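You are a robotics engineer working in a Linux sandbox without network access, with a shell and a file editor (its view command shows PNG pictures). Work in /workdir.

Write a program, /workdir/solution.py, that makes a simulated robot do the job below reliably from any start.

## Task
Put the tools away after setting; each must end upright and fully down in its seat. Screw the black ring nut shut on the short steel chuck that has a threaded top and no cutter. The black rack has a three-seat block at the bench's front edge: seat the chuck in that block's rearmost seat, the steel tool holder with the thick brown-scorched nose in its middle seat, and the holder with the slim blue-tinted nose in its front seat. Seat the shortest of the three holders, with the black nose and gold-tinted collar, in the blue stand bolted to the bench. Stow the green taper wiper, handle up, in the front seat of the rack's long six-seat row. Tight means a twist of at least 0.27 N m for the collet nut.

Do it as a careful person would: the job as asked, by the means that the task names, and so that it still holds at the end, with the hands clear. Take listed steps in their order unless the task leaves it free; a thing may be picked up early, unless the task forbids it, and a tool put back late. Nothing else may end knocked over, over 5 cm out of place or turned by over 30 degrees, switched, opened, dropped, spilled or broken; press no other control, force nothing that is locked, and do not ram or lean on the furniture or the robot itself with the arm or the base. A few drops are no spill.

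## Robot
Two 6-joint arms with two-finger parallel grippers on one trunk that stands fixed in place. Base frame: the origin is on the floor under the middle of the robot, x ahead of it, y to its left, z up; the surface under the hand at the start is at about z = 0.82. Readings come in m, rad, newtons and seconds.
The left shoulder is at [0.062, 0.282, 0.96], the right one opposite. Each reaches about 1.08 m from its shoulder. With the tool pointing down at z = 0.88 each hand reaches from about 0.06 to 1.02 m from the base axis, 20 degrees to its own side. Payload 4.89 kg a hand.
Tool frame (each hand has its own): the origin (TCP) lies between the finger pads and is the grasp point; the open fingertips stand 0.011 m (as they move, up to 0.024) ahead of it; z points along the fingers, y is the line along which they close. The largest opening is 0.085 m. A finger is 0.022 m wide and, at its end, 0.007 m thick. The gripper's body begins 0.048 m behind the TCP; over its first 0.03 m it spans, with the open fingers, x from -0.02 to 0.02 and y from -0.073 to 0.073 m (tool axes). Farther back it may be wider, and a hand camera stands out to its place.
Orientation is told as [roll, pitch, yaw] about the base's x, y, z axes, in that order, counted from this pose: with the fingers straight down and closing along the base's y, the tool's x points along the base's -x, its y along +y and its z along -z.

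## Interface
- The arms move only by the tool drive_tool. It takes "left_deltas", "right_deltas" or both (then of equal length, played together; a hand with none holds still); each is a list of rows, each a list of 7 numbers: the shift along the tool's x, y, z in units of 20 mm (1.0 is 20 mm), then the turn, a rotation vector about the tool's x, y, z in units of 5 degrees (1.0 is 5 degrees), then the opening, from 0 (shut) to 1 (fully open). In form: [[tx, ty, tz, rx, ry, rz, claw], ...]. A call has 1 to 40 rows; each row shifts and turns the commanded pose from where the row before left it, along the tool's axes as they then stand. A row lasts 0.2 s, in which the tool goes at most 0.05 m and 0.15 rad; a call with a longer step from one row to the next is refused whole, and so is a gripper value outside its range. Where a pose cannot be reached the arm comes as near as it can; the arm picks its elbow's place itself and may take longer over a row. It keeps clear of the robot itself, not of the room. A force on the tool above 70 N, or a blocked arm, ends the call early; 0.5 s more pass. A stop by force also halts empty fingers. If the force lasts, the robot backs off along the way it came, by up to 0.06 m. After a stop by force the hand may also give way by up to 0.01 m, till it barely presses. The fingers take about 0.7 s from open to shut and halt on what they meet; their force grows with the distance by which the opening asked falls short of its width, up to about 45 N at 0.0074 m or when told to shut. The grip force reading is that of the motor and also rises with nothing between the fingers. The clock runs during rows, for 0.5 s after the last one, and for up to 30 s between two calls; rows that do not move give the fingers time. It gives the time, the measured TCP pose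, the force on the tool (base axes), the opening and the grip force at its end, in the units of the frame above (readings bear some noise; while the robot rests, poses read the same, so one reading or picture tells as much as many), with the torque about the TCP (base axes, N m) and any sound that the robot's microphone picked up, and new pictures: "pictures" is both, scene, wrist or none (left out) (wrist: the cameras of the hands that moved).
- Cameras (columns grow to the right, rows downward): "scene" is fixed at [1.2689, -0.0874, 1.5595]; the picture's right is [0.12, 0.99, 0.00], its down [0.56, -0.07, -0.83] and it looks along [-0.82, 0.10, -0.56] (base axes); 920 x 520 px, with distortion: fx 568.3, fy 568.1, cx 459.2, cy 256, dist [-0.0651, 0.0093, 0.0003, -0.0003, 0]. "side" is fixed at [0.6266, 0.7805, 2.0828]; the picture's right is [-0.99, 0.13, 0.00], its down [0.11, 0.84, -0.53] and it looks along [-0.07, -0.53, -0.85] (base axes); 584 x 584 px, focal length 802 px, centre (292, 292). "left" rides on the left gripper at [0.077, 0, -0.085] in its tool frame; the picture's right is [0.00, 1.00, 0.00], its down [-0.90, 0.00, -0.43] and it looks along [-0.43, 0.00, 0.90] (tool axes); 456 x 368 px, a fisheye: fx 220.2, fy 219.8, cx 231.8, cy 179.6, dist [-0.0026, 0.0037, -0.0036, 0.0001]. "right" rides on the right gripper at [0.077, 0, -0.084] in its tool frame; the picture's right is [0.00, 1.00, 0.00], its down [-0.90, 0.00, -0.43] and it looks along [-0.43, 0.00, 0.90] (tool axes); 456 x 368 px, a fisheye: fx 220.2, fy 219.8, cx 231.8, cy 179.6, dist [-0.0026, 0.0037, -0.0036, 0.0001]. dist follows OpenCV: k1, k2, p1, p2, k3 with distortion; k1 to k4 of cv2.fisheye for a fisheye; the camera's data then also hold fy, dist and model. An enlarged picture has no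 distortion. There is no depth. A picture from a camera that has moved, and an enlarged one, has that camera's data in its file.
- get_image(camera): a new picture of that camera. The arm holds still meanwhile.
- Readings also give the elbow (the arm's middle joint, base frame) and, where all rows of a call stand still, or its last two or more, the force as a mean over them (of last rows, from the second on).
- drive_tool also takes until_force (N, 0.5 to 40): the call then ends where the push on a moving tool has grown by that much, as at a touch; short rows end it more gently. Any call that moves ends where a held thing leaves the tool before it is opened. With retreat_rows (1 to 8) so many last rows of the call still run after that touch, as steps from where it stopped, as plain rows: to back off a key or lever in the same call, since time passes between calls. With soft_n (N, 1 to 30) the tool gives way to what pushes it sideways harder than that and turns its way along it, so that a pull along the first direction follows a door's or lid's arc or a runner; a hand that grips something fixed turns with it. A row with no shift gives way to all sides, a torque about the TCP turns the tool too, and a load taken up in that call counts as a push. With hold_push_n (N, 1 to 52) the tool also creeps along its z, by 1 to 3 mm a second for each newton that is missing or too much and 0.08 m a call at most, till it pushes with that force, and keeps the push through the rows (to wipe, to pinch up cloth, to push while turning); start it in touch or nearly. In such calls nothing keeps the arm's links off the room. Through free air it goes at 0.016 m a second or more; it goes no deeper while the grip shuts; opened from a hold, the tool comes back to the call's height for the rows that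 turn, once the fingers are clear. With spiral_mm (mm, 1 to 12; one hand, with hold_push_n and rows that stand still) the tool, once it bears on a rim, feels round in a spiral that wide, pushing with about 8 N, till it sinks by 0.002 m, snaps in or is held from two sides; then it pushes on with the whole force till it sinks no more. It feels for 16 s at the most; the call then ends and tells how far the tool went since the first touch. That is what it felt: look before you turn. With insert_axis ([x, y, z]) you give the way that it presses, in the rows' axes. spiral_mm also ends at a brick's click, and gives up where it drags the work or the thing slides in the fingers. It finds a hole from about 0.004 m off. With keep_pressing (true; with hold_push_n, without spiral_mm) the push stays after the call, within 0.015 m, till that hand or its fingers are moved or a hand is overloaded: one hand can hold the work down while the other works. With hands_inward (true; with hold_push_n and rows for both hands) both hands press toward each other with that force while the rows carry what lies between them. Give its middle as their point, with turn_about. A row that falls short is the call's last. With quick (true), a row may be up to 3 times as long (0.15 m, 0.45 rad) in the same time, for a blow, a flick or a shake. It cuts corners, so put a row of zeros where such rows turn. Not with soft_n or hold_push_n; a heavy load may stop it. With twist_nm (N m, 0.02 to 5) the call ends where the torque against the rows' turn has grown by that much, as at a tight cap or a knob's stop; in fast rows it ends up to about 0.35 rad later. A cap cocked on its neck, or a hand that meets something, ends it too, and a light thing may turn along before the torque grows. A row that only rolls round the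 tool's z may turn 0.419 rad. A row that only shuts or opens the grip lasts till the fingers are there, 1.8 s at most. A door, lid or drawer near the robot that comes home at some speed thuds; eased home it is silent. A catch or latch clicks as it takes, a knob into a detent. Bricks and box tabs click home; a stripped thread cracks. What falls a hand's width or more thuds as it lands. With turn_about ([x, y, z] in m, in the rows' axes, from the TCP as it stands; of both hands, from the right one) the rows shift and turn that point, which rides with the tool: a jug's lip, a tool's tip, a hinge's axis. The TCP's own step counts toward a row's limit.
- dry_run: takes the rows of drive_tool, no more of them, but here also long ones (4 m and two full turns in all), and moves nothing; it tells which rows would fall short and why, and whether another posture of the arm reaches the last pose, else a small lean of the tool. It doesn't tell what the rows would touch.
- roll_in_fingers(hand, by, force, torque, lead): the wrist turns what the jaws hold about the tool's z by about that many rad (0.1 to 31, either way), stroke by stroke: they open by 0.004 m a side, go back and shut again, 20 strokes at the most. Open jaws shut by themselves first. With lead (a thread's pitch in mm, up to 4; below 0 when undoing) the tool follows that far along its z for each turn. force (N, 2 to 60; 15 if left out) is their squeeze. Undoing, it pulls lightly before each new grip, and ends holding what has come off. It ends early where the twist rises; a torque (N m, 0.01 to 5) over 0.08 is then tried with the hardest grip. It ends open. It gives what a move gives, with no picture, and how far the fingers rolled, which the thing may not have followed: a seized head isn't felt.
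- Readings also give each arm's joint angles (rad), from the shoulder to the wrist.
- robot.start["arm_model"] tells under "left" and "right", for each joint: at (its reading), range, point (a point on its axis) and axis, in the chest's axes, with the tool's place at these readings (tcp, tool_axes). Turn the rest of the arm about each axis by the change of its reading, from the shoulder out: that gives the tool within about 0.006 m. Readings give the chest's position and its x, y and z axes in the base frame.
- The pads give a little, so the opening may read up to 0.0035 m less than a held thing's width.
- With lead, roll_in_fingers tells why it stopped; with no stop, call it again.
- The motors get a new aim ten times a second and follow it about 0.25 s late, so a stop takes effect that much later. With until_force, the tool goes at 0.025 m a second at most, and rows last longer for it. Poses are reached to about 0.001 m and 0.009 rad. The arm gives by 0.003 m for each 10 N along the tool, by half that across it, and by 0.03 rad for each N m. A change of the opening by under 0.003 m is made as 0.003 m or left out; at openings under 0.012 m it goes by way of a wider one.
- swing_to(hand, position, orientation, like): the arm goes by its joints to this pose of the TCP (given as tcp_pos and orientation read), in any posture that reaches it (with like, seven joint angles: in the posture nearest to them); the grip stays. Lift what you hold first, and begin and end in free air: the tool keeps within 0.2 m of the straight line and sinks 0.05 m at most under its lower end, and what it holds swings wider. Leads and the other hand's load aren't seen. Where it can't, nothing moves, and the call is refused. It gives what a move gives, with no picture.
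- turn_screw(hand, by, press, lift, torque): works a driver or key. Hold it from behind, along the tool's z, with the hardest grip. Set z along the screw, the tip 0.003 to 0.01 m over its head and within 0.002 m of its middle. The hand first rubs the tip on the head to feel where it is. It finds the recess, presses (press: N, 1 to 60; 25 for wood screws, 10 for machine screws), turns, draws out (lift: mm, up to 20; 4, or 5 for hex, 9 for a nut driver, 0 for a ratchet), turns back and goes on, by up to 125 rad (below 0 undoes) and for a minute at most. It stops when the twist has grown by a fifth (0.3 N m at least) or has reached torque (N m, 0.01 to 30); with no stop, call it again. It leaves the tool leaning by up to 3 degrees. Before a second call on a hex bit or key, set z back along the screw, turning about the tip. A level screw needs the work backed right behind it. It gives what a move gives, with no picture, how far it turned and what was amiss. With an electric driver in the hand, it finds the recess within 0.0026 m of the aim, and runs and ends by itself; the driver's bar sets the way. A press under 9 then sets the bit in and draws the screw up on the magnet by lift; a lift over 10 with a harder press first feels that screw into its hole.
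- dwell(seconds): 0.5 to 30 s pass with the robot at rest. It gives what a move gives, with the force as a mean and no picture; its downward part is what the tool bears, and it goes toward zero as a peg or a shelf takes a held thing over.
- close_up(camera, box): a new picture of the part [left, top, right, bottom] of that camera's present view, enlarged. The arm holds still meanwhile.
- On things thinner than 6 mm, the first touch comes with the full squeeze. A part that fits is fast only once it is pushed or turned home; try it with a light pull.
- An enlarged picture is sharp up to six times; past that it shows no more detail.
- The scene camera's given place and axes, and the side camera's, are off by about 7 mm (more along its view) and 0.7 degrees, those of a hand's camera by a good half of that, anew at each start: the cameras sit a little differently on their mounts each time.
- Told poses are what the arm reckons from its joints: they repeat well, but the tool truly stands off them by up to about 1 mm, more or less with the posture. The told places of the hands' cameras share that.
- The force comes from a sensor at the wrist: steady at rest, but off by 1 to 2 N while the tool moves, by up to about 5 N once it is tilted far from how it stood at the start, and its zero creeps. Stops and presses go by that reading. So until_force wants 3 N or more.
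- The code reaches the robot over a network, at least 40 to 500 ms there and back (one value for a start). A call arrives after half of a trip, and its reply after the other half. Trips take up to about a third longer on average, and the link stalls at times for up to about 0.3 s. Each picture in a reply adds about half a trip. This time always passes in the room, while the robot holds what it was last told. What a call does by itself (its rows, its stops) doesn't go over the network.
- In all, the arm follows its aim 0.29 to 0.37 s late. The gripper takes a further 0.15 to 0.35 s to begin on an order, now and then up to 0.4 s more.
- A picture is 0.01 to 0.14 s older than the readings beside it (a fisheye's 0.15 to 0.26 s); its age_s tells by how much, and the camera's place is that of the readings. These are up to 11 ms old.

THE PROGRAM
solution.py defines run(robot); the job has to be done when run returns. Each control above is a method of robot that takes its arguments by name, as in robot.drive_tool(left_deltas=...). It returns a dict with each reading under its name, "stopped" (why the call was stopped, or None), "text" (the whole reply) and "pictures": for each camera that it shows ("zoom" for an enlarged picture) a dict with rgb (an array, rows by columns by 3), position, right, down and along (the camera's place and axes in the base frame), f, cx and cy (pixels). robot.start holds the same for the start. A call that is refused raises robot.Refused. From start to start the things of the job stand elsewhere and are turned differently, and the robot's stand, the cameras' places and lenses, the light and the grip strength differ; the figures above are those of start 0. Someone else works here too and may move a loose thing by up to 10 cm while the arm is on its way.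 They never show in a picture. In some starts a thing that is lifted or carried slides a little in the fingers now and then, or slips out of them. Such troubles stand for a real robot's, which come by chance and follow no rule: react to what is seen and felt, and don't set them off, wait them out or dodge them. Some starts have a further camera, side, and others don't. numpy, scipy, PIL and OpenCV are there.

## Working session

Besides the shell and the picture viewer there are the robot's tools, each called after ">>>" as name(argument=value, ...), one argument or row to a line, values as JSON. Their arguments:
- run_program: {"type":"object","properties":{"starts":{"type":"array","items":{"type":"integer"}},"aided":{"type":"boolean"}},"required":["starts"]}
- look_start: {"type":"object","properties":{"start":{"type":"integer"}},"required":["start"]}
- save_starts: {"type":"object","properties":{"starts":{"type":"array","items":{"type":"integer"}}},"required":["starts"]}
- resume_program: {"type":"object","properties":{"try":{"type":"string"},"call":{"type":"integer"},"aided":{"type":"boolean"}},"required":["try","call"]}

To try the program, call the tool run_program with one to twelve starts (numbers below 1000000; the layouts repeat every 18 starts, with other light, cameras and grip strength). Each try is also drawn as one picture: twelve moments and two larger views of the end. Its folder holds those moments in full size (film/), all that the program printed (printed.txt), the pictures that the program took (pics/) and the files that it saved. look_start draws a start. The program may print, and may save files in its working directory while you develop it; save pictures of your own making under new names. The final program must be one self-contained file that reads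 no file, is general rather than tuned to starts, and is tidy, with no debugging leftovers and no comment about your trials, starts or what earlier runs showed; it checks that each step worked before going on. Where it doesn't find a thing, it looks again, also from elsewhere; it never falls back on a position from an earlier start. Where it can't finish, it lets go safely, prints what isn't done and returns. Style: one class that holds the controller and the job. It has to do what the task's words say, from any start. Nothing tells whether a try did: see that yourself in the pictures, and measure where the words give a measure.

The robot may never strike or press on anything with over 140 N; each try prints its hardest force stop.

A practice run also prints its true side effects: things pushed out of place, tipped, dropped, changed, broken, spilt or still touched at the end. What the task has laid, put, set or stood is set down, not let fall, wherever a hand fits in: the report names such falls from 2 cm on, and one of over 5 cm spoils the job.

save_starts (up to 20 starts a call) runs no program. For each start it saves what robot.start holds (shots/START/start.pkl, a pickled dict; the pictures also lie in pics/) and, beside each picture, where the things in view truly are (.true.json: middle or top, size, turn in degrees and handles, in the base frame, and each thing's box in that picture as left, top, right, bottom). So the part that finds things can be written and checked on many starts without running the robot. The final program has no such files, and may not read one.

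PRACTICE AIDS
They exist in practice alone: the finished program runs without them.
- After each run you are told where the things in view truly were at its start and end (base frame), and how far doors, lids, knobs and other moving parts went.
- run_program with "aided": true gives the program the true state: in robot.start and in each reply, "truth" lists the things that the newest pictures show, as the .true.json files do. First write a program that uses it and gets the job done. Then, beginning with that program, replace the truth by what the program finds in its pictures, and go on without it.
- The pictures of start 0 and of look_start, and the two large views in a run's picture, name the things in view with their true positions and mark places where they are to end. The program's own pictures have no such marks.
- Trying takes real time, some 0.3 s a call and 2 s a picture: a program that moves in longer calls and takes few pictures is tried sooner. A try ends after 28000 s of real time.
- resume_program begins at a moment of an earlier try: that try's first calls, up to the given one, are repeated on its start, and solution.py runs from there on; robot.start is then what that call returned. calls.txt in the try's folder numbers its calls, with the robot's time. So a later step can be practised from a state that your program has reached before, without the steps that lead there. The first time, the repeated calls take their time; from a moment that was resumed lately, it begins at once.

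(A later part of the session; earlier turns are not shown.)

```bash
cd /workdir && cat src/a_*.py src/b_*.py
```

```text
"""Screws the collet nut onto the chuck and puts the chuck, three tool holders and the taper wiper away."""
from itertools import product
from types import SimpleNamespace

import cv2
import numpy as np
from scipy.spatial import cKDTree
from scipy.spatial.transform import Rotation

HANDS = ('left', 'right')
UP = np.array([0., 0., 1.])
DEG = np.pi / 180
MAX_GAP = 0.085
BENCH = 0.82
RACK_TOP = BENCH + 0.2185


# ---------------------------------------------------------------- poses and the robot's shape
# A pose is [x, y, z, roll, pitch, yaw], as the robot reads it.

def unit(v):
    return v / (np.linalg.norm(v, axis=-1, keepdims=True) + 1e-12)


def wrap(angle):
    return (angle + np.pi) % (2 * np.pi) - np.pi


def heading(angle):
    return np.stack([np.cos(angle), np.sin(angle), 0 * angle], -1)


def tool_pose(point, yaw, tilt=0.):
    """The fingers point down, leaning forward along the yaw by the tilt, with the camera behind them."""
    return np.array([*point, 0., -tilt, yaw])


def tool_axes(pose):
    return Rotation.from_euler('xyz', pose[..., 3:]).as_matrix() * [-1, 1, -1]


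def pose_of(point, axes):
    return np.concatenate([point, Rotation.from_matrix(axes * [-1, 1, -1]).as_euler('xyz')], -1)


def shifted(pose, by):
    return pose + np.concatenate([by, np.zeros_like(by)], -1)


def backed(pose, distance):
    return shifted(pose, -distance * tool_axes(pose)[..., 2])


def apart(a, b):
    """How far poses are from each other, in metres, with a radian counted as 0.2 m."""
    return np.hypot(np.linalg.norm((a - b)[..., :3], axis=-1), 0.2 * np.linalg.norm(wrap(a - b)[..., 3:], axis=-1))


def chain(a, b, count):
    return np.linspace(np.asarray(a, float), np.asarray(b, float), count)


def hand_spheres(gap):
    """Spheres [x, y, z, radius] in the tool frame that cover the gripper, its camera and the wrist."""
    out = gap / 2
    knuckle = -0.0835 + np.sqrt(0.0575 ** 2 - (out - 0.0055) ** 2)
    joint = np.array([0, out + 0.0257, knuckle, 0.011])
    finger = np.vstack([
        chain([0.007, out + 0.004, knuckle + 0.017, 0.004], [0.007, out + 0.004, knuckle + 0.047, 0.004], 4),
        chain([0.005, out + 0.011, knuckle + 0.016, 0.008], joint, 2),
        chain(joint, [0, 0.06, knuckle - 0.047, 0.011], 3)[1:],
        chain([0.012, 0.013, -0.077, 0.007], [0.012, out + 0.008, knuckle + 0.0065, 0.007], 4)])
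    finger = np.vstack([finger, finger[finger[:, 0] > 0] * [-1, 1, 1, 1]])
    return np.vstack([finger, finger * [1, -1, 1, 1],
                      chain([0, 0, -0.1, 0.0375], [0, 0, -0.27, 0.044], 7),
                      chain([-0.038, 0, -0.092, 0.02], [-0.038, 0, -0.108, 0.02], 2),
                      chain([0.082, 0, -0.096, 0.022], [0.045, 0, -0.12, 0.016], 3)])


def arm_of(model, chest):
    """Base point, sideways offsets and link lengths of an arm, from the robot's model of it."""
    point, axis = np.array(model['point']), np.array(model['axis'])
    return SimpleNamespace(
        base=point[0] + chest, shoulder=(point[1] - point[0]) @ axis[1], offset=(point[6] - point[0]) @ axis[1],
        upper=np.linalg.norm(np.cross(point[3] - point[1], axis[1])),
        fore=np.linalg.norm(np.cross(point[4] - point[3], axis[1])),
        wrist=abs((point[6] - point[5]) @ axis[5]), hand=abs((model['tcp'] - point[5]) @ axis[6]))


def posture(arm, poses):
    """For each pose: the arm's azimuth, how far it is from its limits (m, below 0 beyond), and spheres on its links."""
    axes = tool_axes(poses)
    centre = poses[:, :3] - arm.hand * axes[:, :, 2]
    out = centre - arm.base
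    radius = np.maximum(np.hypot(out[:, 0], out[:, 1]), 0.15)
    azimuth = np.arctan2(out[:, 1], out[:, 0]) - np.arcsin(arm.offset / radius)
    normal = heading(azimuth + np.pi / 2)
    back = unit(np.cross(normal, axes[:, :, 2]))
    inner = centre + arm.wrist * back
    wrist = inner - arm.offset * normal
    reach = np.linalg.norm(wrist - arm.base, axis=1)
    along = unit(wrist - arm.base)
    ahead = (arm.upper ** 2 - arm.fore ** 2 + reach ** 2) / (2 * reach)
    aside = np.sqrt(np.maximum(arm.upper ** 2 - ahead ** 2, 0))
    elbow = arm.base + ahead[:, None] * along + aside[:, None] * np.cross(along, normal)
    roll = np.arccos(np.clip((back * axes[:, :, 0]).sum(1), -1, 1))
    spare = np.min([arm.upper + arm.fore - 0.004 - reach, reach - 0.14, radius - 0.195, (2.98 - roll) * 0.1], axis=0)
    links = [(elbow + arm.shoulder * normal, elbow, 0.065, 3), (elbow, wrist, 0.048, 9),
             (wrist, inner, 0.061, 4), (inner + 0.015 * back, centre, 0.048, 3)]
    spheres = [np.pad(chain(a, b, count), ((0, 0), (0, 0), (0, 1)), constant_values=size)
               for a, b, size, count in links]
    return azimuth, spare, np.vstack(spheres).transpose(1, 0, 2)


def skeleton(arm, pose):
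    """Points along all of an arm, from its base to the fingers."""
    links = posture(arm, pose[None])[2][0, :, :3]
    shoulder = arm.base + links[0] - links[2]
    return np.vstack([chain(arm.base, shoulder, 4), chain(shoulder, links[0], 9), links, chain(links[-1], pose[:3], 6)])


def between(a, b, step, turn, ease=False):
    """Poses from a (left out) to b, at most a step and a turn apart; with ease they start and end slowly."""
    count = max(np.linalg.norm(b[:3] - a[:3]) / step, np.abs(b[3:] - a[3:]).sum() / turn, 1e-6)
    weights = np.ones(int(np.ceil(count)))
    if ease and count > 0.5:
        ramp = np.arange(1, len(weights) + 3)
        weights = np.minimum(np.minimum(ramp, ramp[::-1]), 3)
    return a + (np.cumsum(weights) / weights.sum())[:, None] * (b - a)


def rows_of(poses, claw):
    """The rows of drive_tool that lead from the first pose through the others."""
    axes = tool_axes(poses)
    shift = np.einsum('nij,ni->nj', axes[:-1], np.diff(poses[:, :3], axis=0))
    turn = Rotation.from_matrix(axes[:-1].transpose(0, 2, 1) @ axes[1:]).as_rotvec(degrees=True)
    return np.c_[shift / 0.02, turn / 5, np.full(len(shift), claw)].tolist()
```

```bash
cd /workdir && cat src/c_*.py src/d_*.py
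```

```text
# ---------------------------------------------------------------- pictures

LENS = np.array([0.077, 0, -0.085])


def project(view, points):
    """Pixels of points; those behind the camera land far outside the picture."""
    q = (points - view.origin) @ view.axes.T
    radius = np.hypot(q[..., 0], q[..., 1]) + 1e-9
    if view.dist is None:
        scale = 1 / np.maximum(q[..., 2], 1e-4)
    else:
        angle = np.minimum(np.arctan2(radius, q[..., 2]), 1.4)
        scale = angle * np.polyval([*view.dist[::-1], 1], angle * angle) / radius
    return view.centre + view.focal * q[..., :2] * scale[..., None]


def sample(image, pixels):
    """Bilinear values of an image at the pixels, zero outside it."""
    flat = pixels.reshape(-1, 2).astype(np.float32)
    grid = np.pad(flat, ((0, -len(flat) % 1024 + 1024), (0, 0))).reshape(-1, 1024, 2)
    values = cv2.remap(image, grid, None, cv2.INTER_LINEAR)
    return values.reshape(-1, *image.shape[2:])[:len(flat)].reshape(pixels.shape[:-1] + image.shape[2:])


def remount(view, mount):
    """Sets a view's camera to its told place, corrected by a shift and a turn in the camera's own axes."""
    view.origin = view.told_origin + mount[:3] @ view.told_axes
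    view.axes = Rotation.from_rotvec(mount[3:]).as_matrix() @ view.told_axes
    return view


def make_view(picture, pose, gap, mount):
    """A hand camera's picture with its edges, and the part of it that the own gripper leaves free."""
    view = SimpleNamespace(
        rgb=picture['rgb'], pose=pose, told_origin=np.array(picture['position']),
        told_axes=np.array([picture['right'], picture['down'], picture['along']]),
        focal=np.array([picture['f'], picture.get('fy', picture['f'])]),
        centre=np.array([picture['cx'], picture['cy']]),
        dist=picture['dist'] if picture.get('model') == 'fisheye' else None)
    remount(view, mount)
    image = cv2.GaussianBlur(view.rgb.astype(np.float32), (0, 0), 0.7)
    level = cv2.GaussianBlur(image.mean(2), (0, 0), 6)[..., None] + 15
    view.log = np.log(image + 15)
    view.slope = [cv2.Sobel(image, -1, *order, scale=1 / 8) / level for order in ((1, 0), (0, 1))]
    view.busy = cv2.GaussianBlur(saturated(np.hypot(*view.slope).mean(2)), (0, 0), 2)
    free = np.zeros(view.rgb.shape[:2], np.uint8)
    lit = cv2.convexHull(cv2.findNonZero((cv2.medianBlur(view.rgb, 5).max(2) > 40).astype(np.uint8)))
    cv2.fillConvexPoly(free, lit, 1)
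    for *point, size in hand_spheres(gap):
        if -0.105 < point[2] and abs(point[0]) < 0.03:
            point = pose[:3] + tool_axes(pose) @ point
            radius = view.focal[0] * np.arcsin(min(1, (size + 0.004) / np.linalg.norm(point - view.origin)))
            cv2.circle(free, project(view, point).clip(-9999, 9999).astype(int).tolist(), int(radius), 0, -1)
    view.free = cv2.erode(free, np.ones((5, 5)), borderValue=0).astype(np.float32)
    return view


def covered(view, points):
    """A copy of a view that leaves out the part where these points show."""
    mask = np.zeros(np.add(view.free.shape, 2), np.uint8)
    columns, rows = (project(view, points) + 1.5).clip(0, np.add(view.free.shape[::-1], 1)).astype(int).T
    mask[rows, columns] = 1
    mask = cv2.morphologyEx(mask[1:-1, 1:-1], cv2.MORPH_CLOSE, np.ones((15, 15)))
    return SimpleNamespace(**{**vars(view), 'free': view.free * (1 - mask)})


def edge_strength(view, pixels, normals):
    """How sharply the picture changes across the normals, less what it changes along them."""
    across, down = sample(view.slope[0], pixels), sample(view.slope[1], pixels)
    u, v = normals[..., :1].astype(np.float32), normals[..., 1:].astype(np.float32)
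    square = np.sqrt(((across * u + down * v) ** 2).mean(-1))
    return np.maximum(square - np.sqrt(((across * v - down * u) ** 2).mean(-1)), 0)


def saturated(strength):
    return strength ** 2 / (strength ** 2 + 0.035 ** 2)


# ---------------------------------------------------------------- fitting turned bodies to pictures
# A body is given by its section, as (height, radius) in mm. It lies at a place: its foot point and its axis.

def turned(section):
    section = np.array(section, float) / 1000
    solid = np.zeros((900, 240), np.uint8)
    cv2.fillPoly(solid, [np.round((section[:, ::-1] + [0, 0.01]) * 4000).astype(np.int32)], 1)
    return SimpleNamespace(section=section, solid=cv2.erode(solid, np.ones((3, 3))), sketches={},
                           height=section[:, 0].max(), radius=section[:, 1].max())


def outline(body, out, up, spacing):
    """Points, tangents and weights of the edges that an eye at [out, 0, up] in the body's frame sees."""
    section = body.section
    run = np.diff(section, axis=0, append=section[:1])
    length = np.linalg.norm(run, axis=1)
    lift = run[:, 1] * (up - section[:, 0]) + run[:, 0] * section[:, 1]
    parts = []
    for i, (height, radius) in enumerate(section):
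        if radius > 0:
            count = int(2 * np.pi * radius / spacing) + 8
            angle = (np.arange(count) + 0.5) * 2 * np.pi / count
            facing = [run[j, 0] * out * np.cos(angle) > lift[j] for j in (i - 1, i)]
            sharp = run[i - 1] @ run[i] < 0.85 * length[i - 1] * length[i]
            weight = np.where(facing[0] != facing[1], 1., 0.5 * (facing[0] & sharp))
            parts.append(np.c_[radius * heading(angle) + height * UP, heading(angle + np.pi / 2), weight])
        if abs(lift[i]) < abs(run[i, 0]) * out and radius + run[i, 1] > 0 < radius:
            count = int(length[i] / spacing) + 1
            at = section[i] + (np.arange(count)[:, None] + 0.5) / count * run[i]
            for side in (1, -1):
                ray = heading(side * np.arccos(lift[i] / (run[i, 0] * out)))
                tangent = np.tile((run[i, 1] * ray + run[i, 0] * UP) / length[i], (count, 1))
                weight = np.full(count, min(1., length[i] / (count * spacing)))
                parts.append(np.c_[at[:, 1:] * ray + at[:, :1] * UP, tangent, weight])
    edges = np.vstack(parts)
    edges = edges[edges[:, 6] > 0]
    rays = edges[:, None, :3] + unit([out, 0, up] - edges[:, :3])[:, None] * np.geomspace(0.001, 0.2, 56)[:, None]
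    rows = ((rays[..., 2] + 0.01) * 4000 + 0.5).astype(int).clip(0, 899)
    columns = (np.hypot(rays[..., 0], rays[..., 1]) * 4000 + 0.5).astype(int).clip(0, 239)
    return edges[~body.solid[rows, columns].any(1)]


def facing_frame(view, foot, axis):
    """The body's axes (rows) with x toward the eye, and the eye's distance out from the axis and up it."""
    eye = view.origin - foot
    up = (eye * axis).sum(-1)
    side = eye - up[..., None] * axis + 1e-6
    x = unit(side)
    return np.stack([x, np.cross(axis, x), axis + 0 * x], -2), np.linalg.norm(side, axis=-1), up


def edge_pixels(view, foot, frame, edges):
    points = foot[..., None, :] + edges[..., :3] @ frame
    pixels = project(view, points)
    tangent = unit(project(view, points + 0.001 * edges[..., 3:6] @ frame) - pixels)
    return pixels, tangent[..., ::-1] * [1, -1]


def rough_scores(views, body, feet, axes):
    """For many places at once: how well a coarse sketch of the body's edges lies on the edges in the views."""
    total, weights = np.zeros(len(feet)), np.full(len(feet), 20.)
    for view in views:
        frame, out, up = facing_frame(view, feet, axes)
        up = up - body.height / 2
        keys = np.round(np.arctan2(out, up) / 0.1) + 100 * np.round(np.log(np.hypot(out, up)) / 0.3)
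        keys, index = np.unique(keys, return_inverse=True)
        for key in keys:
            if key not in body.sketches:
                angle, distance = key % 100 * 0.1 + 0.01, max(np.exp(key // 100 * 0.3), 0.12)
                edges = outline(body, distance * np.sin(angle), distance * np.cos(angle) + body.height / 2, 0.003)
                edges = edges[np.searchsorted(edges[:, 6].cumsum(), np.linspace(0, edges[:, 6].sum(), 64, False))]
                body.sketches[key] = edges
        pixels, normals = edge_pixels(view, feet, frame, np.array([body.sketches[key] for key in keys])[index])
        free = sample(view.free, pixels)
        total += (free * saturated(edge_strength(view, pixels, normals))).sum(1)
        weights += free.sum(1)
    return total / weights


def fit(layout, start, spread, reaches=(5, 3, 2)):
    """Adjusts parameters till the bodies' edges lie on the pictures' edges.

    layout(parameters) yields (view, body, foot, axis); spread is how far each parameter may plausibly be from its
    start. Gives the parameters, and for each yielded entry the weight of its matched and of its visible edges.
    """
    start, spread = np.array(start, float), np.array(spread, float)
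    x = np.zeros(len(start))
    for reach in reaches:
        sights, owner = [], []
        offsets = np.arange(-reach - 0.5, reach + 0.75, 0.5)
        strength, weight = [], []
        for k, (view, body, foot, axis) in enumerate(layout(start + x * spread)):
            frame, out, up = facing_frame(view, foot, axis)
            edges = outline(body, out, up, 3 * np.hypot(out, up - body.height / 2) / view.focal[0])
            pixels, normals = edge_pixels(view, foot, frame, edges)
            seen = sample(view.free, pixels) > 0.9
            edges, pixels, normals = edges[seen], pixels[seen], normals[seen]
            sights.append((edges[:, :3], frame[0], pixels, normals))
            across = pixels[:, None] + offsets[:, None] * normals[:, None]
            strength.append(edge_strength(view, across, normals[:, None]))
            weight.append(edges[:, 6])
            owner.append(np.full(len(edges), k))
        strength, weight, owner = np.vstack(strength), np.concatenate(weight), np.concatenate(owner)

        def moved(change):
            shifts = []
            for (view, _, foot, axis), (points, front, pixels, normals) in zip(layout(start + change * spread), sights):
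                front = unit(front - (front @ axis) * axis)
                now = project(view, foot + points @ [front, np.cross(axis, front), axis])
                shifts.append(((now - pixels) * normals).sum(1))
            return np.concatenate(shifts)

        jacobian = np.stack([moved(x + 0.01 * step) / 0.01 for step in np.eye(len(x))], 1)
        before, middle, after = strength[:, :-2], strength[:, 1:-1], strength[:, 2:]
        peaks = saturated(middle) * (middle > before) * (middle >= after)
        where = offsets[1:-1] + 0.25 * (after - before) / np.maximum(2 * middle - before - after, 1e-6)
        step = np.zeros(len(x))
        for width in np.geomspace(reach / 2, 0.7, 10):
            match = peaks * np.exp(-0.5 * np.minimum(((where - (jacobian @ step)[:, None]) / width) ** 2, 50))
            mass = match.sum(1) + 1e-9
            trust = weight * mass / (mass + 0.15) / 4
            target = (match * where).sum(1) / mass
            step = np.linalg.solve(jacobian.T * trust @ jacobian + np.eye(len(x)), jacobian.T @ (trust * target) - x)
        x += step
    count = len(sights)
    return start + x * spread, np.bincount(owner, weight * match.max(1), count), np.bincount(owner, weight, count)


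def best_spots(feet, scores, count, apart):
    """Indices of the highest scores whose places lie apart."""
    scores, chosen = scores.copy(), []
    while len(chosen) < count and len(scores) and scores.max() > -np.inf:
        chosen.append(scores.argmax())
        scores[np.linalg.norm(feet - feet[chosen[-1]], axis=1) < apart] = -np.inf
    return chosen


def grid(low, high, step, z):
    xs, ys = (np.arange(low[i], high[i] + step / 2, step) for i in (0, 1))
    return np.stack(np.broadcast_arrays(xs[:, None], ys, z), -1)


def solid(origin, low, high):
    """Points that fill a box, given by two corners as seen from an origin."""
    sides = [chain(a, b, int((b - a) / 0.012) + 2) for a, b in zip(low, high)]
    return origin + np.array(list(product(*sides)))


def ramp(value, low, high):
    return np.clip((value - low) / (high - low), 0, 1).astype(np.float32)


def read_colours(view, bench_points, usual=None):
    """Adds maps of the colours that matter to a view, each judged against the bare bench in the same picture.

    Where the bench is hidden, its usual colour serves instead, and no part of the picture counts as bare.
    """
    pixels = project(view, bench_points)
    pixels = pixels[(sample(view.free, pixels) > 0.9) & (sample(view.busy, pixels) < 0.1)]
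    view.bench = np.median(sample(view.log, pixels) if len(pixels) > 50 else view.log[view.free > 0], axis=0)
    usable = len(pixels) > 50 and (usual is None or np.abs(view.bench - usual).max() < 0.6)
    red, green, blue = np.moveaxis(view.log - (view.bench if usable or usual is None else usual), 2, 0)
    light, warm, leafy = (red + green + blue) / 3, red - blue, green - (red + blue) / 2
    grey = ramp(np.abs(warm), 0.35, 0.2) * ramp(leafy, 0.25, 0.12)
    view.colours = {'dark': ramp(light, -0.6, -1.1) * grey, 'steel': ramp(light, -1.35, -0.95) * grey,
                    'brown': ramp(warm, 0.1, 0.28) * ramp(light, -0.5, -0.9),
                    'blue': ramp(warm, -0.1, -0.28) * ramp(leafy, 0.2, 0.1), 'green': ramp(leafy, 0.12, 0.25)}
    view.bare = (usable & (np.abs(warm) < 0.12) & (np.abs(leafy) < 0.08) & (-0.6 < light) & (light < 0.3)
                 & (view.busy < 0.2) & (view.free > 0)).astype(np.float32)
    return view


def mean_over(views, images, points):
    """The mean of the values that these maps, one for each view, have where the points show."""
    total, weights = 0., 0.1
    for view, image in zip(views, images):
        pixels = project(view, points)
        free = sample(view.free, pixels)
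        total, weights = total + free * sample(image, pixels), weights + free
    return total / weights


def colour_match(views, mark, feet, axes):
    """For many places at once: the share of the views that show a mark's colour where the body would have it.

    A body that lies mirrors the lamps along its middle, so there its flanks count too.
    """
    colour, height, radius = mark
    total, weights = np.zeros(len(feet)), np.full(len(feet), 0.1)
    middle = feet + axes * height / 1000
    flanks = (0, -0.8, 0.8) if (np.abs(axes[:, 2]) < 0.7).any() else (0,)
    for view in views:
        eye = unit(view.origin - middle)
        side = eye - (eye * axes).sum(1, keepdims=True) * axes
        pixels = project(view, middle + unit(np.array([side + flank * np.cross(axes, side) for flank in flanks]))
                         * radius / 1000)
        weight = sample(view.free, pixels[0]) * ramp(np.linalg.norm(side, axis=1), 0.1, 0.5)
        total += weight * sample(view.colours[colour], pixels).max(0)
        weights += weight
    return total / weights


# ---------------------------------------------------------------- the things of the job

SHANK = [(0, 0), (0, 22.8), (32, 24)]
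FLANGE = [(32.4, 31.4), (45.7, 31.5), (49, 27.4), (51.2, 27.4), (53.8, 31), (58, 30.9)]
NECK = [(58, 24), (60.5, 21), (81.7, 21)]
SECTIONS = {
    'seat': [(-0.6, 25.35), (-0.6, 38.75), (0, 38.75), (0, 25.35)],
    'stand': [(-33.5, 26.9), (-33.5, 40), (0, 40), (0, 26.9)],
    'nut': [(0, 20.3), (0, 24.6), (18.5, 24.8), (22.2, 21.9), (22.2, 12.3), (18, 12.3), (18, 20.3)],
    'bare chuck': [(32.4, 0)] + FLANGE + NECK + [(83, 19.4), (98, 19.5), (98, 15.8), (60, 12), (60, 0)],
    'chuck': SHANK + FLANGE + NECK + [(83, 21), (83, 24.6), (101.5, 24.8), (105.2, 21.9), (105.2, 12.3),
                                      (60, 12), (60, 0)],
    'brown': SHANK + FLANGE + [(66, 17.7), (122, 13.3), (122, 7.6), (174, 7.6), (174, 0)],
    'blue': SHANK + FLANGE + [(58, 25.5), (65, 15.6), (138, 9.8), (138, 5.6), (185, 5.6), (185, 0)],
    'black': SHANK + FLANGE + [(58, 29.6), (67.3, 17), (103.5, 14.9), (103.5, 5.9), (154, 5.9), (154, 0)],
    'wiper': [(0, 0), (0, 22), (30, 25), (30, 29.7), (37, 29.8), (42, 11.7), (81, 10.6), (85.5, 16.7), (101, 16),
              (104.5, 14.2), (107, 8), (107, 0)]}
# Marks that tell the things apart: (colour, height, radius) in mm, the most telling first.
MARKS = {
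    'nut': [('dark', 15, 24), ('dark', 8, 24), ('dark', 19, -19), ('steel', 3, 40), ('steel', 19, -42)],
    'chuck': [('dark', 96, 24), ('dark', 88, 24), ('steel', 70, 21), ('steel', 47, 30), ('steel', 38, 31)],
    'bare chuck': [('blue', 15, 40), ('blue', 30, 38), ('steel', 70, 21), ('steel', 90, 19)],
    'brown': [('brown', 97, 15), ('dark', 150, 7), ('dark', 132, 7), ('dark', 166, 7), ('steel', 70, 17)],
    'blue': [('blue', 130, 10), ('dark', 152, 5), ('dark', 175, 5), ('steel', 98, 13), ('steel', 75, 15)],
    'black': [('dark', 92, 15), ('dark', 128, 5), ('dark', 80, 16), ('dark', 146, 5), ('steel', 47, 30)],
    'wiper': [('green', 94, 16), ('green', 60, 11), ('green', 39, 22)]}
GLINT = (0.35, 0.1)     # what a lesser mark still counts where a reflection hides its colour: lying, standing
SHAPES = {name: turned(section) for name, section in SECTIONS.items()}


def find_rings(view):
    """Middles of the white seat rings that a view shows on the rack's black top."""
    points = grid(view.origin - 0.45, view.origin + 0.45, 0.004, RACK_TOP)
    pixels = project(view, points)
    free = sample(view.free, pixels) > 0.5
    bright = sample(view.log.mean(2), pixels)
    rims, surrounds = (np.array([np.roll(image, np.round(radius / 0.004 * heading(angle)[:2]).astype(int), (0, 1))
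                                 for angle in np.arange(16) * np.pi / 8])
                       for image, radius in ((bright, 0.033), (bright + 5 * ~free, 0.046)))
    dullness = np.percentile(bright[free], 99) - np.sort(rims, axis=0)[3]
    scores = np.sort(rims - surrounds, axis=0)[3:8].mean(0) - np.maximum(dullness - 0.3, 0)
    points, scores = points[scores > 0.3], scores[scores > 0.3]
    return points[best_spots(points, scores, 12, 0.06)]


def merged(found):
    """One middle for each ring, from the rings that several views gave."""
    points = np.vstack(found)
    together = np.linalg.norm(points[:, None] - points, axis=2) < 0.025
    return np.array([np.median(points[together[i]], axis=0)
                     for i in best_spots(points, together.sum(1).astype(float), 12, 0.05)]).reshape(-1, 3)


def calibrate(views):
    """The error of a hand camera's mount and the seats' middles, from views of the rack out of many poses."""
    found = [find_rings(view) for view in views]
    rings = merged(found)
    pairs = [(view, i) for view, seen in zip(views, found) for i, ring in enumerate(rings)
             if (np.linalg.norm(seen - ring, axis=1) < 0.025).any()]

    def layout(x):
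        for view in views:
            remount(view, x[:6])
        return [(view, SHAPES['seat'], np.r_[x[7 + 2 * i:9 + 2 * i], x[6]], UP) for view, i in pairs]

    x = np.r_[np.zeros(6), RACK_TOP, rings[:, :2].ravel()]
    spread = np.r_[[0.004] * 3, [0.01] * 3, 0.002, [0.01] * 2 * len(rings)]
    for reaches in ((14, 8, 4), (3, 2)):
        if len(pairs) < 8:
            return np.zeros(6), np.zeros((0, 3))
        x, matched, visible = fit(layout, x, spread, reaches)
        pairs = [pair for pair, good in zip(pairs, matched > 0.55 * visible) if good]
    layout(x)
    return x[:6], np.array([[*x[7 + 2 * i:9 + 2 * i], x[6]] for i in {i for _, i in pairs}]).reshape(-1, 3)


def seat_rows(rings):
    """The rings as rows, each from its front seat backward, from the robot's right to its left."""
    rows = []
    for ring in sorted(rings, key=lambda ring: ring[0]):
        row = next((row for row in rows if abs(ring[1] - row[-1][1]) < 0.035), None)
        if row is None:
            rows.append([ring])
        elif ring[0] - row[-1][0] < 0.15:
            row.append(ring)
    return sorted((row for row in rows if len(row) > 1), key=lambda row: row[0][1])


def colour_scores(views, name, feet, axes):
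    scores, live = np.ones(len(feet)), np.arange(len(feet))
    for i, mark in enumerate(MARKS[name]):
        least = np.interp(np.abs(axes[live, 2]), (0.3, 0.9), GLINT) if i else 0
        scores[live] *= np.maximum(colour_match(views, mark, feet[live], axes[live]), least)
        live = live[scores[live] > 0.02]
    scores[scores <= 0.02] = 0
    return scores ** (1 / len(MARKS[name]))


def placed(views, name, foot, axis, spread, reaches=(5, 3, 2)):
    """A thing's place, fitted to the views from a first guess; spread is (sideways, in height, in tilt)."""
    across = unit(np.cross(axis, [0.6, 0.8, 0] if abs(axis[2]) > 0.7 else UP))
    middle = SHAPES[name].height / 2

    def place(x):
        leaning = unit(axis + x[3] * across + x[4] * np.cross(axis, across))
        return foot + x[:3] + middle * (axis - leaning), leaning

    x, matched, visible = fit(lambda x: [(view, SHAPES[name], *place(x)) for view in views], np.zeros(5),
                              np.take(spread, [0, 0, 1, 2, 2]), reaches)
    foot, axis = place(x)
    return SimpleNamespace(name=name, foot=foot, axis=axis, views=views, edges=matched.sum() / (visible.sum() + 20))


def search(views, name, feet, axes, spread, others=()):
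    """The best fitting of many possible places of a thing, with a score from 0 to 1; None if no colours agree.

    Places that these other things take up are left out.
    """
    colours = colour_scores(views, name, feet, axes)
    middles = feet + axes * SHAPES[name].height / 2
    for other in others:
        colours *= np.linalg.norm(middles - core_of(other)[:, None], axis=2).min(0) > 0.027
    best = np.argsort(-colours)[:15000]
    best = best[colours[best] > 0]
    feet, axes = feet[best], axes[best]
    scores = colours[best] * rough_scores(views, SHAPES[name], feet, axes) if len(best) else np.zeros(0)
    found = [placed(views, name, feet[i], axes[i], spread, reaches)
             for i in best_spots(np.c_[feet, axes * 0.05], scores, 5, 0.012) for reaches in ((5, 3, 2), (10, 6, 3, 2))]
    for thing in found:
        thing.score = thing.edges * colour_scores(views, name, thing.foot[None], thing.axis[None])[0]
    return max(found, key=lambda thing: thing.score, default=None)


def leaning_axes(tilts, step):
    """Axes that lean from upright by these degrees, toward every side in steps of so many degrees."""
    return np.array([np.sin(tilt * DEG) * heading(turn * DEG) + np.cos(tilt * DEG) * UP
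                     for tilt in tilts for turn in np.arange(0, 360, step if tilt < 180 else 360)])


def standing_places(points, perches):
    """Feet and axes of the ways in which a thing may stand on the points, or sit on the perches, also askew."""
    around = grid([-0.018] * 2, [0.018] * 2, 0.003, 0).reshape(-1, 1, 3)
    upright = np.vstack([points, *(perches + around)])
    wedged = np.vstack(perches + grid([-0.008] * 2, [0.008] * 2, 0.004, -0.006).reshape(-1, 1, 3))
    askew = leaning_axes((10, 20, 30), 15)
    return (np.vstack([upright, np.repeat(wedged, len(askew), 0)]),
            np.vstack([UP + 0 * upright, np.tile(askew, (len(wedged), 1))]))


def fallen_places(views, name, points):
    """Feet and axes of the ways in which a thing may lie on the points where its colour and many edges show."""
    axes = leaning_axes((90, 180) if name == 'nut' else (72, 81, 90, 99), 6)
    colour, height, _ = MARKS[name][0]
    marks = height / 1000 * axes + drop_to(name, axes)[:, None] * UP
    levels = np.linspace(marks[:, 2].min(), marks[:, 2].max(), 4)[:, None, None] * UP
    likely = mean_over(views, [cv2.morphologyEx(view.colours[colour], cv2.MORPH_CLOSE, np.ones((7, 7)))
                               for view in views], points + levels).max(0)
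    points = points[np.argsort(-likely)[:min(5000, (likely > 0.3).sum())]]
    feet = (points[:, None] + marks * UP - height / 1000 * axes).reshape(-1, 3)
    axes = np.tile(axes, (len(points), 1))
    busy = sum(mean_over(views, [view.busy for view in views], feet + share * SHAPES[name].height * axes)
               for share in (0.1, 0.3, 0.55, 0.85))
    best = np.argsort(-busy)[:100000]
    return feet[best], axes[best]


def at_rest(thing):
    """Fits a thing anew, as resting exactly on the bench if it seems to; the nut is tried both ways round."""
    name, steep = thing.name, abs(thing.axis[2]) > np.cos(8 * DEG)
    fits = []
    for sign in (1, -1) if name == 'nut' else (1,):
        axis, spread = sign * thing.axis, (0.003, 0.003, 0.03)
        middle = middle_of(thing)
        if abs(height_over_bench(thing)) < 0.006:
            axis, spread = (np.sign(axis[2]) * UP, (0.003, 1e-5, 1e-5)) if steep else (axis, (0.003, 1e-5, 0.03))
            middle[2] = BENCH + drop_to(name, axis) + axis[2] * SHAPES[name].height / 2
        fits.append(placed(thing.views, name, middle - axis * SHAPES[name].height / 2, axis, spread))
    return max(fits, key=lambda thing: thing.edges)


def carve(views, cells, top=0.4):
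    """How high something stands on each cell of the bench: up to where some view first sees bare bench past it."""
    heights = np.zeros(len(cells))
    live = np.arange(len(cells))
    for z in np.arange(0.005, top, 0.01):
        clear = np.zeros(len(live))
        for view in views:
            clear += sample(view.bare, project(view, cells[live] + z * UP))
        live = live[clear < 0.9]
        heights[live] = z + 0.005
    return heights


def width_at(name, height):
    """The opening of fingers that grip a thing at this height."""
    section = SHAPES[name].section
    outside = section[:section[:, 0].argmax() + 1]
    return 2 * np.interp(np.add.outer(height, np.linspace(-0.013, 0.007, 11)), *outside.T).max(-1)


def middle_of(thing):
    return thing.foot + thing.axis * SHAPES[thing.name].height / 2


def core_of(thing):
    return chain(thing.foot, thing.foot + thing.axis * SHAPES[thing.name].height, 8)


def drop_to(name, axes):
    """How far the body's lowest point lies under its foot point, for each of these axes."""
    height, radius = SHAPES[name].section.T
    rise = axes[..., 2:]
    return (radius * np.sqrt(np.maximum(1 - rise ** 2, 0)) - height * rise).max(-1)


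def height_over_bench(thing):
    return thing.foot[2] - drop_to(thing.name, thing.axis) - BENCH


def skin(name, foot, axis):
    """Points about 8 mm apart on a thing's surface."""
    across = unit(np.cross(axis, [0.6, 0.8, 0] if abs(axis[2]) > 0.7 else UP))
    section = SHAPES[name].section
    points = []
    for a, b in zip(section, section[1:]):
        for height, radius in chain(a, b, int(np.linalg.norm(b - a) / 0.008) + 2)[1:]:
            ring = heading(np.linspace(0, 2 * np.pi, int(radius * 800) + 1, False))
            points.append(foot + (radius * ring + height * UP) @ [across, np.cross(axis, across), axis])
    return np.vstack(points)


def lean_of(axis):
    """The shortest turn from upright to this axis, as a rotation vector."""
    return unit(np.cross(UP, axis) + [1e-9, 0, 0]) * np.arccos(np.clip(axis[2], -1, 1))
```

```bash
cd /workdir && sed -n 1,300p src/e_*.py
```

```text
# ---------------------------------------------------------------- the job

HOLDERS = ('brown', 'blue', 'black')
ORDER = ('chuck', *HOLDERS, 'wiper')
WORDS = {'nut': 'the collet nut', 'bare chuck': 'the chuck', 'chuck': 'the chuck', 'brown': 'the brown-nosed holder',
         'blue': 'the blue-nosed holder', 'black': 'the black-nosed holder', 'wiper': 'the taper wiper'}
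# Grips on an upright thing: height over its foot (m), a lean of the tool (degrees) that clears its top, and a cost.
# The wiper is best held by its neck, with its knob resting on the fingers.
GRIPS = {'nut': [(0.024, 0, 0)], 'chuck': [(0.084, lean, lean / 50) for lean in (0, 15, 30)],
         'brown': [(0.1, 45, 0)], 'blue': [(0.117, 45, 0)], 'black': [(0.084, 45, 0)],
         'wiper': [(0.0625, 60, 0)] + [(0.09, lean, 5 + lean / 50) for lean in (0, 15, 30, 45)]}
# Where a fallen thing is gripped to stand it up: height over its foot (m), and leans of the tool from its axis
# (below 0 with the camera toward its top). The long holders are taken above their centre of mass, so that they
# swing toward upright if they swing.
EITHER_WAY = [45, 53, -45, -53]
RIGHTING = {'nut': (0.017, EITHER_WAY), 'chuck': (0.047, EITHER_WAY), 'brown': (0.088, [55, 65, 75]),
            'blue': (0.088, [55, 65, 75]), 'black': (0.047, EITHER_WAY), 'wiper': (0.093, EITHER_WAY)}
# How far short of a fallen thing's axis the tool stops, and the heights at which to shift it, the best first.
FALLEN_GRIPS = {'nut': (0.01, [0.017]), 'wiper': (0.006, [0.093, 0.062, 0.034, 0.012]),
                'chuck': (0, [0.047, 0.014, 0.094]), **dict.fromkeys(HOLDERS, (0.003, [0.047, 0.014, 0.088, 0.1]))}
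# The rack as boxes, from the bench under its front seat: seat blocks, frame, and two legs with their feet.
RACK = [((-0.05, -0.044, 0.09), (0.7, 0.2, 0.2185)), ((-0.06, -0.052, 0.072), (0.7, 0.2, 0.105)),
        ((-0.052, -0.052, 0), (-0.008, -0.008, 0.07)), ((-0.068, -0.068, 0), (0.006, 0.006, 0.008)),
        ((0.388, -0.052, 0), (0.432, -0.008, 0.07)), ((0.372, -0.068, 0), (0.446, 0.006, 0.008))]
PARKED = {'left': tool_pose([0.35, 0.58, 1.33], 0), 'right': tool_pose([0.3, -0.52, 1.27], 0)}
STANDOFF = 0.1                              # from how far the hand comes in along its fingers
SEAT_DEPTH = 0.031
STAND_TOP = BENCH + 0.044
NUT_ON_THREAD, NUT_SHUT = 0.086, 0.083      # the nut's foot over the chuck's, before and after screwing
FINGERTIPS = 0.0235                         # how far nearly shut fingers stand ahead of the TCP
TIGHT_ENOUGH, TIGHT = 0.31, 0.39            # N m: the least that is accepted, and the aim; 0.27 is asked for
FREE, CARRY, CREEP = (0.042, 0.14), (0.022, 0.08), (0.004, 0.03)        # metres and radians a row
SWUNG = 55 * DEG                            # how far a holder that is lifted on its side may swing in the fingers
NO_GRIP = (np.inf, None, None, None)
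FOUND, SURE = 0.22, 0.32                    # scores of a fit to the pictures
TRIES = 14


class ToolStower:
    """Drives the robot and does the job. A step that fails raises RuntimeError and is tried again from a new look."""

    def __init__(self, robot):
        self.robot = robot
        self.mishaps = (RuntimeError, ValueError, robot.Refused)
        self.state = robot.start
        self.arms = {hand: arm_of(self.state['arm_model'][hand], self.state['chest position']) for hand in HANDS}
        self.hand = 'right'             # the hand at work; the other one is parked
        self.other_arm = {hand: cKDTree(skeleton(self.arms[other], PARKED[other]))
                          for hand, other in zip(HANDS, HANDS[::-1])}
        self.claw = dict.fromkeys(HANDS, 1.)
        self.mount = dict.fromkeys(HANDS, np.zeros(6))
        self.held = None                # the gripped thing, with its place in the tool frame
        self.things = {}                # name -> place of the things that are not in the hand
        self.lost = {}                  # name -> where a thing left the fingers
        self.snags = {hand: [] for hand in HANDS}       # poses in or on the way to which a hand got stuck
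        self.seats = {}                 # name -> middle of the rim of the seat that it belongs in
        self.turned = None              # how far the nut has been turned since it was set on the thread
        self.front = None               # the rack's front seat, from which the work area is measured out
        self.bench_colour = None
        self.cells = self.heights = np.zeros(0)
        self.fixtures = np.zeros((1, 3))
        self.obstacles = cKDTree(self.fixtures)

    # ------------------------------------------------------------ readings

    @property
    def arm(self):
        return self.arms[self.hand]

    @property
    def pose(self):
        return self.unwound(np.r_[self.state[self.hand + '_tcp_pos'], self.state[self.hand + '_orientation']])

    @property
    def gap(self):
        return self.state[self.hand + '_finger_gap']

    @property
    def lift_force(self):
        return self.state[self.hand + '_contact_force'][2]

    @property
    def twist(self):
        return self.state[self.hand + '_wrist_torque'][2]

    def unwound(self, pose):
        """The pose with its yaw counted the way round that the wrist can turn."""
        azimuth = posture(self.arm, pose[None])[0][0]
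        return np.r_[pose[:5], azimuth + wrap(pose[5] - azimuth)]

    def held_thing(self, pose=None):
        """The gripped thing's place in the base frame, with the hand at this pose or where it is."""
        pose = self.pose if pose is None else pose
        axes = tool_axes(pose)
        return SimpleNamespace(name=self.held.name, foot=pose[:3] + axes @ self.held.foot, axis=axes @ self.held.axis)

    def note_held(self, thing):
        """Notes how a thing sits in the fingers."""
        axes = tool_axes(self.pose)
        self.held = SimpleNamespace(name=thing.name, foot=(thing.foot - self.pose[:3]) @ axes, axis=thing.axis @ axes,
                                    gap=self.gap)

    def pose_holding(self, point, turn=0., up=None):
        """The pose that sets the gripped thing on a point, turned about the vertical.

        The thing is upright, unless another direction of the tool frame is given that is to point up.
        """
        up = self.held.axis if up is None else up
        rise = self.held.axis @ up
        depth = drop_to(self.held.name, rise * UP) + rise * SHAPES[self.held.name].height / 2
        axes = tool_axes(self.pose)
        axes = (Rotation.from_rotvec(turn * UP) * Rotation.from_rotvec(-lean_of(axes @ up))).as_matrix() @ axes
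        return pose_of(point + depth * UP - axes @ middle_of(self.held), axes)

    # ------------------------------------------------------------ keeping clear

    def map_obstacles(self):
        """Gathers the rack, the clutter on the bench and the job's things into one cloud of points."""
        levels = np.arange(0.005, 0.4, 0.01)
        core = cv2.erode(self.heights, np.ones((3, 3)))
        slim = cv2.morphologyEx(self.heights, cv2.MORPH_OPEN, np.ones((2, 2)))
        heights = np.where(core > 0.03, cv2.dilate(self.heights, np.ones((3, 3))) + 0.015, core)
        heights = np.maximum(heights, np.where(np.minimum(slim, self.heights) > 0.06, self.heights, 0)).ravel()
        clutter = (self.cells.reshape(-1, 1, 3) + levels[:, None] * UP)[levels < heights[:, None]]
        things = [skin(thing.name, thing.foot, thing.axis) for thing in self.things.values()]
        self.obstacles = cKDTree(np.vstack([self.fixtures, clutter, *things]))

    def room(self, poses, gap=None, hand=None, loaded=True):
        """For each pose: how far (m, up to 0.04) each part of arm, hand and load stays from all that is known."""
        spheres = hand_spheres(self.claw[self.hand] * MAX_GAP if gap is None else gap)
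        if self.held and loaded:
            load = skin(self.held.name, self.held.foot, self.held.axis)[::5]
            spheres = np.vstack([hand_spheres(self.gap), np.c_[load, np.zeros(len(load))]])
        hand = hand or self.hand
        _, spare, links = posture(self.arms[hand], poses)
        centres = np.hstack([poses[:, None, :3] + spheres[:, :3] @ tool_axes(poses).transpose(0, 2, 1), links[..., :3]])
        distance = np.minimum.reduce([self.obstacles.query(centres, distance_upper_bound=0.11)[0],
                                      self.other_arm[hand].query(centres, distance_upper_bound=0.22)[0] - 0.105,
                                      centres[..., 2] - BENCH + 0.002])
        room = np.minimum(distance - np.r_[spheres[:, 3], links[0, :, 3]], 0.04)
        return np.where(spare[:, None] < 0, -1, room), spare

    def awkwardness(self, poses, gap=None, hand=None, loaded=False):
        """A cost for each pose that grows near obstacles and near the arm's limits; infinite if it can't be taken."""
        room, spare = self.room(poses, gap, hand, loaded)
        tight = ramp(room, 0.03, 0) ** 3
        cost = 4 * tight.max(1) + 0.1 * tight.sum(1) + 2 * ramp(spare, 0.05, 0) + ramp(spare, 0.2, 0)
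        return np.where(room.min(1) < 0.001, np.inf, cost + 8 * self.near_snags(poses, hand))

    def snagged(self, why, *poses):
        """Notes poses as ones to keep away from; gives the error to raise."""
        self.snags[self.hand] += poses
        return RuntimeError(why)

    def near_snags(self, poses, hand=None):
        snags = np.reshape(self.snags[hand or self.hand], (-1, 1, 6))
        return ramp(apart(poses, snags), 0.1, 0.03).sum(0)

    def ways_to(self, goal):
        """Simple ways to a pose, the best first. A load is best lifted straight up, and kept from the bench's edge."""
        start = self.pose
        ways = [] if self.held else [[start, goal]]
        for rise, pull in product((0, 0.02, 0.05, 0.08, 0.12, 0.15, 0.18, 0.22, 0.3), (0, 0.03, 0.06, 0.15, -0.06)):
            top = max(start[2], goal[2]) + rise
            first, last = (shifted(np.r_[end[:2], top, end[3:]], pull * unit((self.arm.base - end[:3]) * [1, 1, 0]))
                           for end in (start, goal))
            ways += [[start, first, last, goal], [start, first, goal]] + [[start, last, goal]] * (not self.held)

        def cost(way):
            steps = np.diff(way, axis=0)[:, :3]
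            if not self.held:
                return np.linalg.norm(steps, axis=1).sum()
            brink = (np.maximum(self.front[0] - chain(way[:-1], way[1:], 8)[..., 0], 0) ** 2).mean(0)
            return np.linalg.norm(steps, axis=1) @ (1 + 2500 * brink) + 3 * np.linalg.norm(steps[0, :2])

        return sorted(ways, key=cost)

    def route(self, goal):
        """The corners of the best way to the goal that keeps clear."""
        best, least = None, np.inf
        for way in self.ways_to(goal):
            poses = np.vstack(way[:1] + [between(a, b, 0.015, 0.15) for a, b in zip(way, way[1:])])
            room = self.room(poses)[0].min(1)
            away = np.linalg.norm(poses[:, :3] - poses[[0, -1], None, :3], axis=2)
            wanted = np.minimum((room[[0, -1], None] + 0.1 * np.maximum(away - 0.02, 0) - 0.002).min(0), 0.025)
            snags = self.near_snags(poses)
            lack = max((wanted - room).max(), 0.02 * (snags.max() - max(snags[0], snags[-1]) - 0.5))
            if lack <= 0:
                return way[1:]
            if lack < least and room[1:].min() > min(room[0], 0.003) - 0.002:
                best, least = way[1:], lack
        if best is None:
            raise self.snagged('no clear way for the arm', goal)
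        return best

    # ------------------------------------------------------------ moving

    def drive(self, rows, **options):
        """Plays rows with the working hand; tells whether they were stopped."""
        for first in range(0, len(rows), 40):
            self.state = self.robot.drive_tool(**{self.hand + '_deltas': rows[first:first + 40]}, **options)
            if self.state['stopped']:
                break
        if self.held and self.gap < self.held.gap - 0.005:
            raise RuntimeError(WORDS[self.held.name] + ' slipped in the fingers')
        return bool(self.state['stopped'])

    def still(self, count=1):
        return [[0., 0., 0., 0., 0., 0., self.claw[self.hand]]] * count

    def move(self, *corners, pace=None):
        """Goes straight from corner to corner, easing in and out. Where it gets stuck it goes back a little."""
        pace = pace or (CARRY if self.held else FREE)
        corners = [self.pose] + [self.unwound(corner) for corner in corners]
        for a, b in zip(corners, corners[1:]):
            if np.abs(b - a).max() < 1e-4:
                continue
            poses = np.vstack([a, between(a, b, *pace, ease=True)])
            if self.drive(rows_of(poses, self.claw[self.hand]) + self.still()) or apart(self.pose, b) > 0.03:
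                mishap = self.snagged('the arm got stuck on its way', self.pose, corners[-1])
                for back in poses[:max(apart(poses, self.pose).argmin(), 1)][:-4:-1]:
                    self.drive(rows_of(np.vstack([self.pose, between(self.pose, back, *CARRY)]), self.claw[self.hand]))
                raise mishap

    def settle(self, goal, error=0.001):
        """Goes straight to a pose and takes up what error is left."""
        goal = self.unwound(goal)
        for _ in range(3):
            if np.linalg.norm((self.pose - goal) * [1, 1, 1, 0.1, 0.1, 0.05]) > error:
                self.move(goal)

    def travel(self, goal):
        self.move(*self.route(self.unwound(goal)))

    def feel(self, goal, force, pace=CREEP):
        """Creeps straight toward a pose; tells whether a touch ended the move."""
        poses = np.vstack([self.pose, between(self.pose, self.unwound(goal), *pace)])
        return self.drive(rows_of(poses, self.claw[self.hand]), until_force=force)

    def set_gap(self, gap):
        self.claw[self.hand] = float(min(gap / MAX_GAP, 1))
        if gap > 0:
            self.held = None
        self.drive(self.still())

    def take_hand(self, hand):
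        if hand != self.hand:
            self.park()
            self.hand = hand

    def park(self):
        if np.linalg.norm(self.pose[:3] - PARKED[self.hand][:3]) > 0.02:
            self.travel(PARKED[self.hand])
        return True

    # ------------------------------------------------------------ looking

    def look(self):
        picture = self.robot.get_image(camera=self.hand)['pictures'][self.hand]
        view = make_view(picture, self.pose, self.gap, self.mount[self.hand])
        if self.front is not None:
            read_colours(view, self.area(0.01, (-0.06, -0.8), (0.4, -0.1)), self.bench_colour)
        return view

    def area(self, step, low=(-0.1, -0.95), high=(0.6, -0.03)):
        """Points on the bench beside the rack."""
        return grid(self.front[:2] + low, self.front[:2] + high, step, BENCH).reshape(-1, 3)

    def look_from(self, pose):
        """A view from this pose, or from the nearest that the arm can take; none if there is no such."""
        inward = unit((self.arm.base - pose[:3]) * [1, 1, 0])
        poses = np.array([shifted(pose, pull * inward + rise * UP)
                          for rise in (0, 0.05, 0.1) for pull in (0, 0.02, 0.04, 0.07, 0.1, 0.14, 0.18, 0.23, -0.06)])
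        room, spare = self.room(poses)
        good = (room.min(1) > 0.025) & (spare > 0.02) & (self.near_snags(poses) < 0.5)
        if not good.any():
            return []
        self.travel(poses[good.argmax()])
        return [self.look()]

    def aimed(self, target, distance, turn, tilt):
        """The pose whose camera sees the target over the fingers; the turn is counted from the arm's direction."""
        out = target - self.arm.base
        yaw = np.arctan2(out[1], out[0]) + turn * DEG
        axes = tool_axes(tool_pose(target, yaw, tilt * DEG))
        return tool_pose(target - axes @ (LENS + distance * unit(np.array([-0.2, 0, 1]))), yaw, tilt * DEG)

    def look_around(self, target, count=2, distance=0.3):
        """Views of a point from different sides, with the other hand if this one can't get them."""
        views = []
        for hand in sorted(HANDS, key=lambda hand: hand != self.hand):
            if len(views) == count:
                break
            self.take_hand(hand)
            poses = np.array([self.unwound(self.aimed(target, distance, turn, tilt))
                              for turn in range(-150, 151, 25) for tilt in (5, 20, 35, 50)])
            eyes = poses[:, :3] + tool_axes(poses) @ LENS
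            sight = self.obstacles.query(target + chain(0.3, 0.9, 16)[:, None, None] * (eyes - target))[0].min(0)
```

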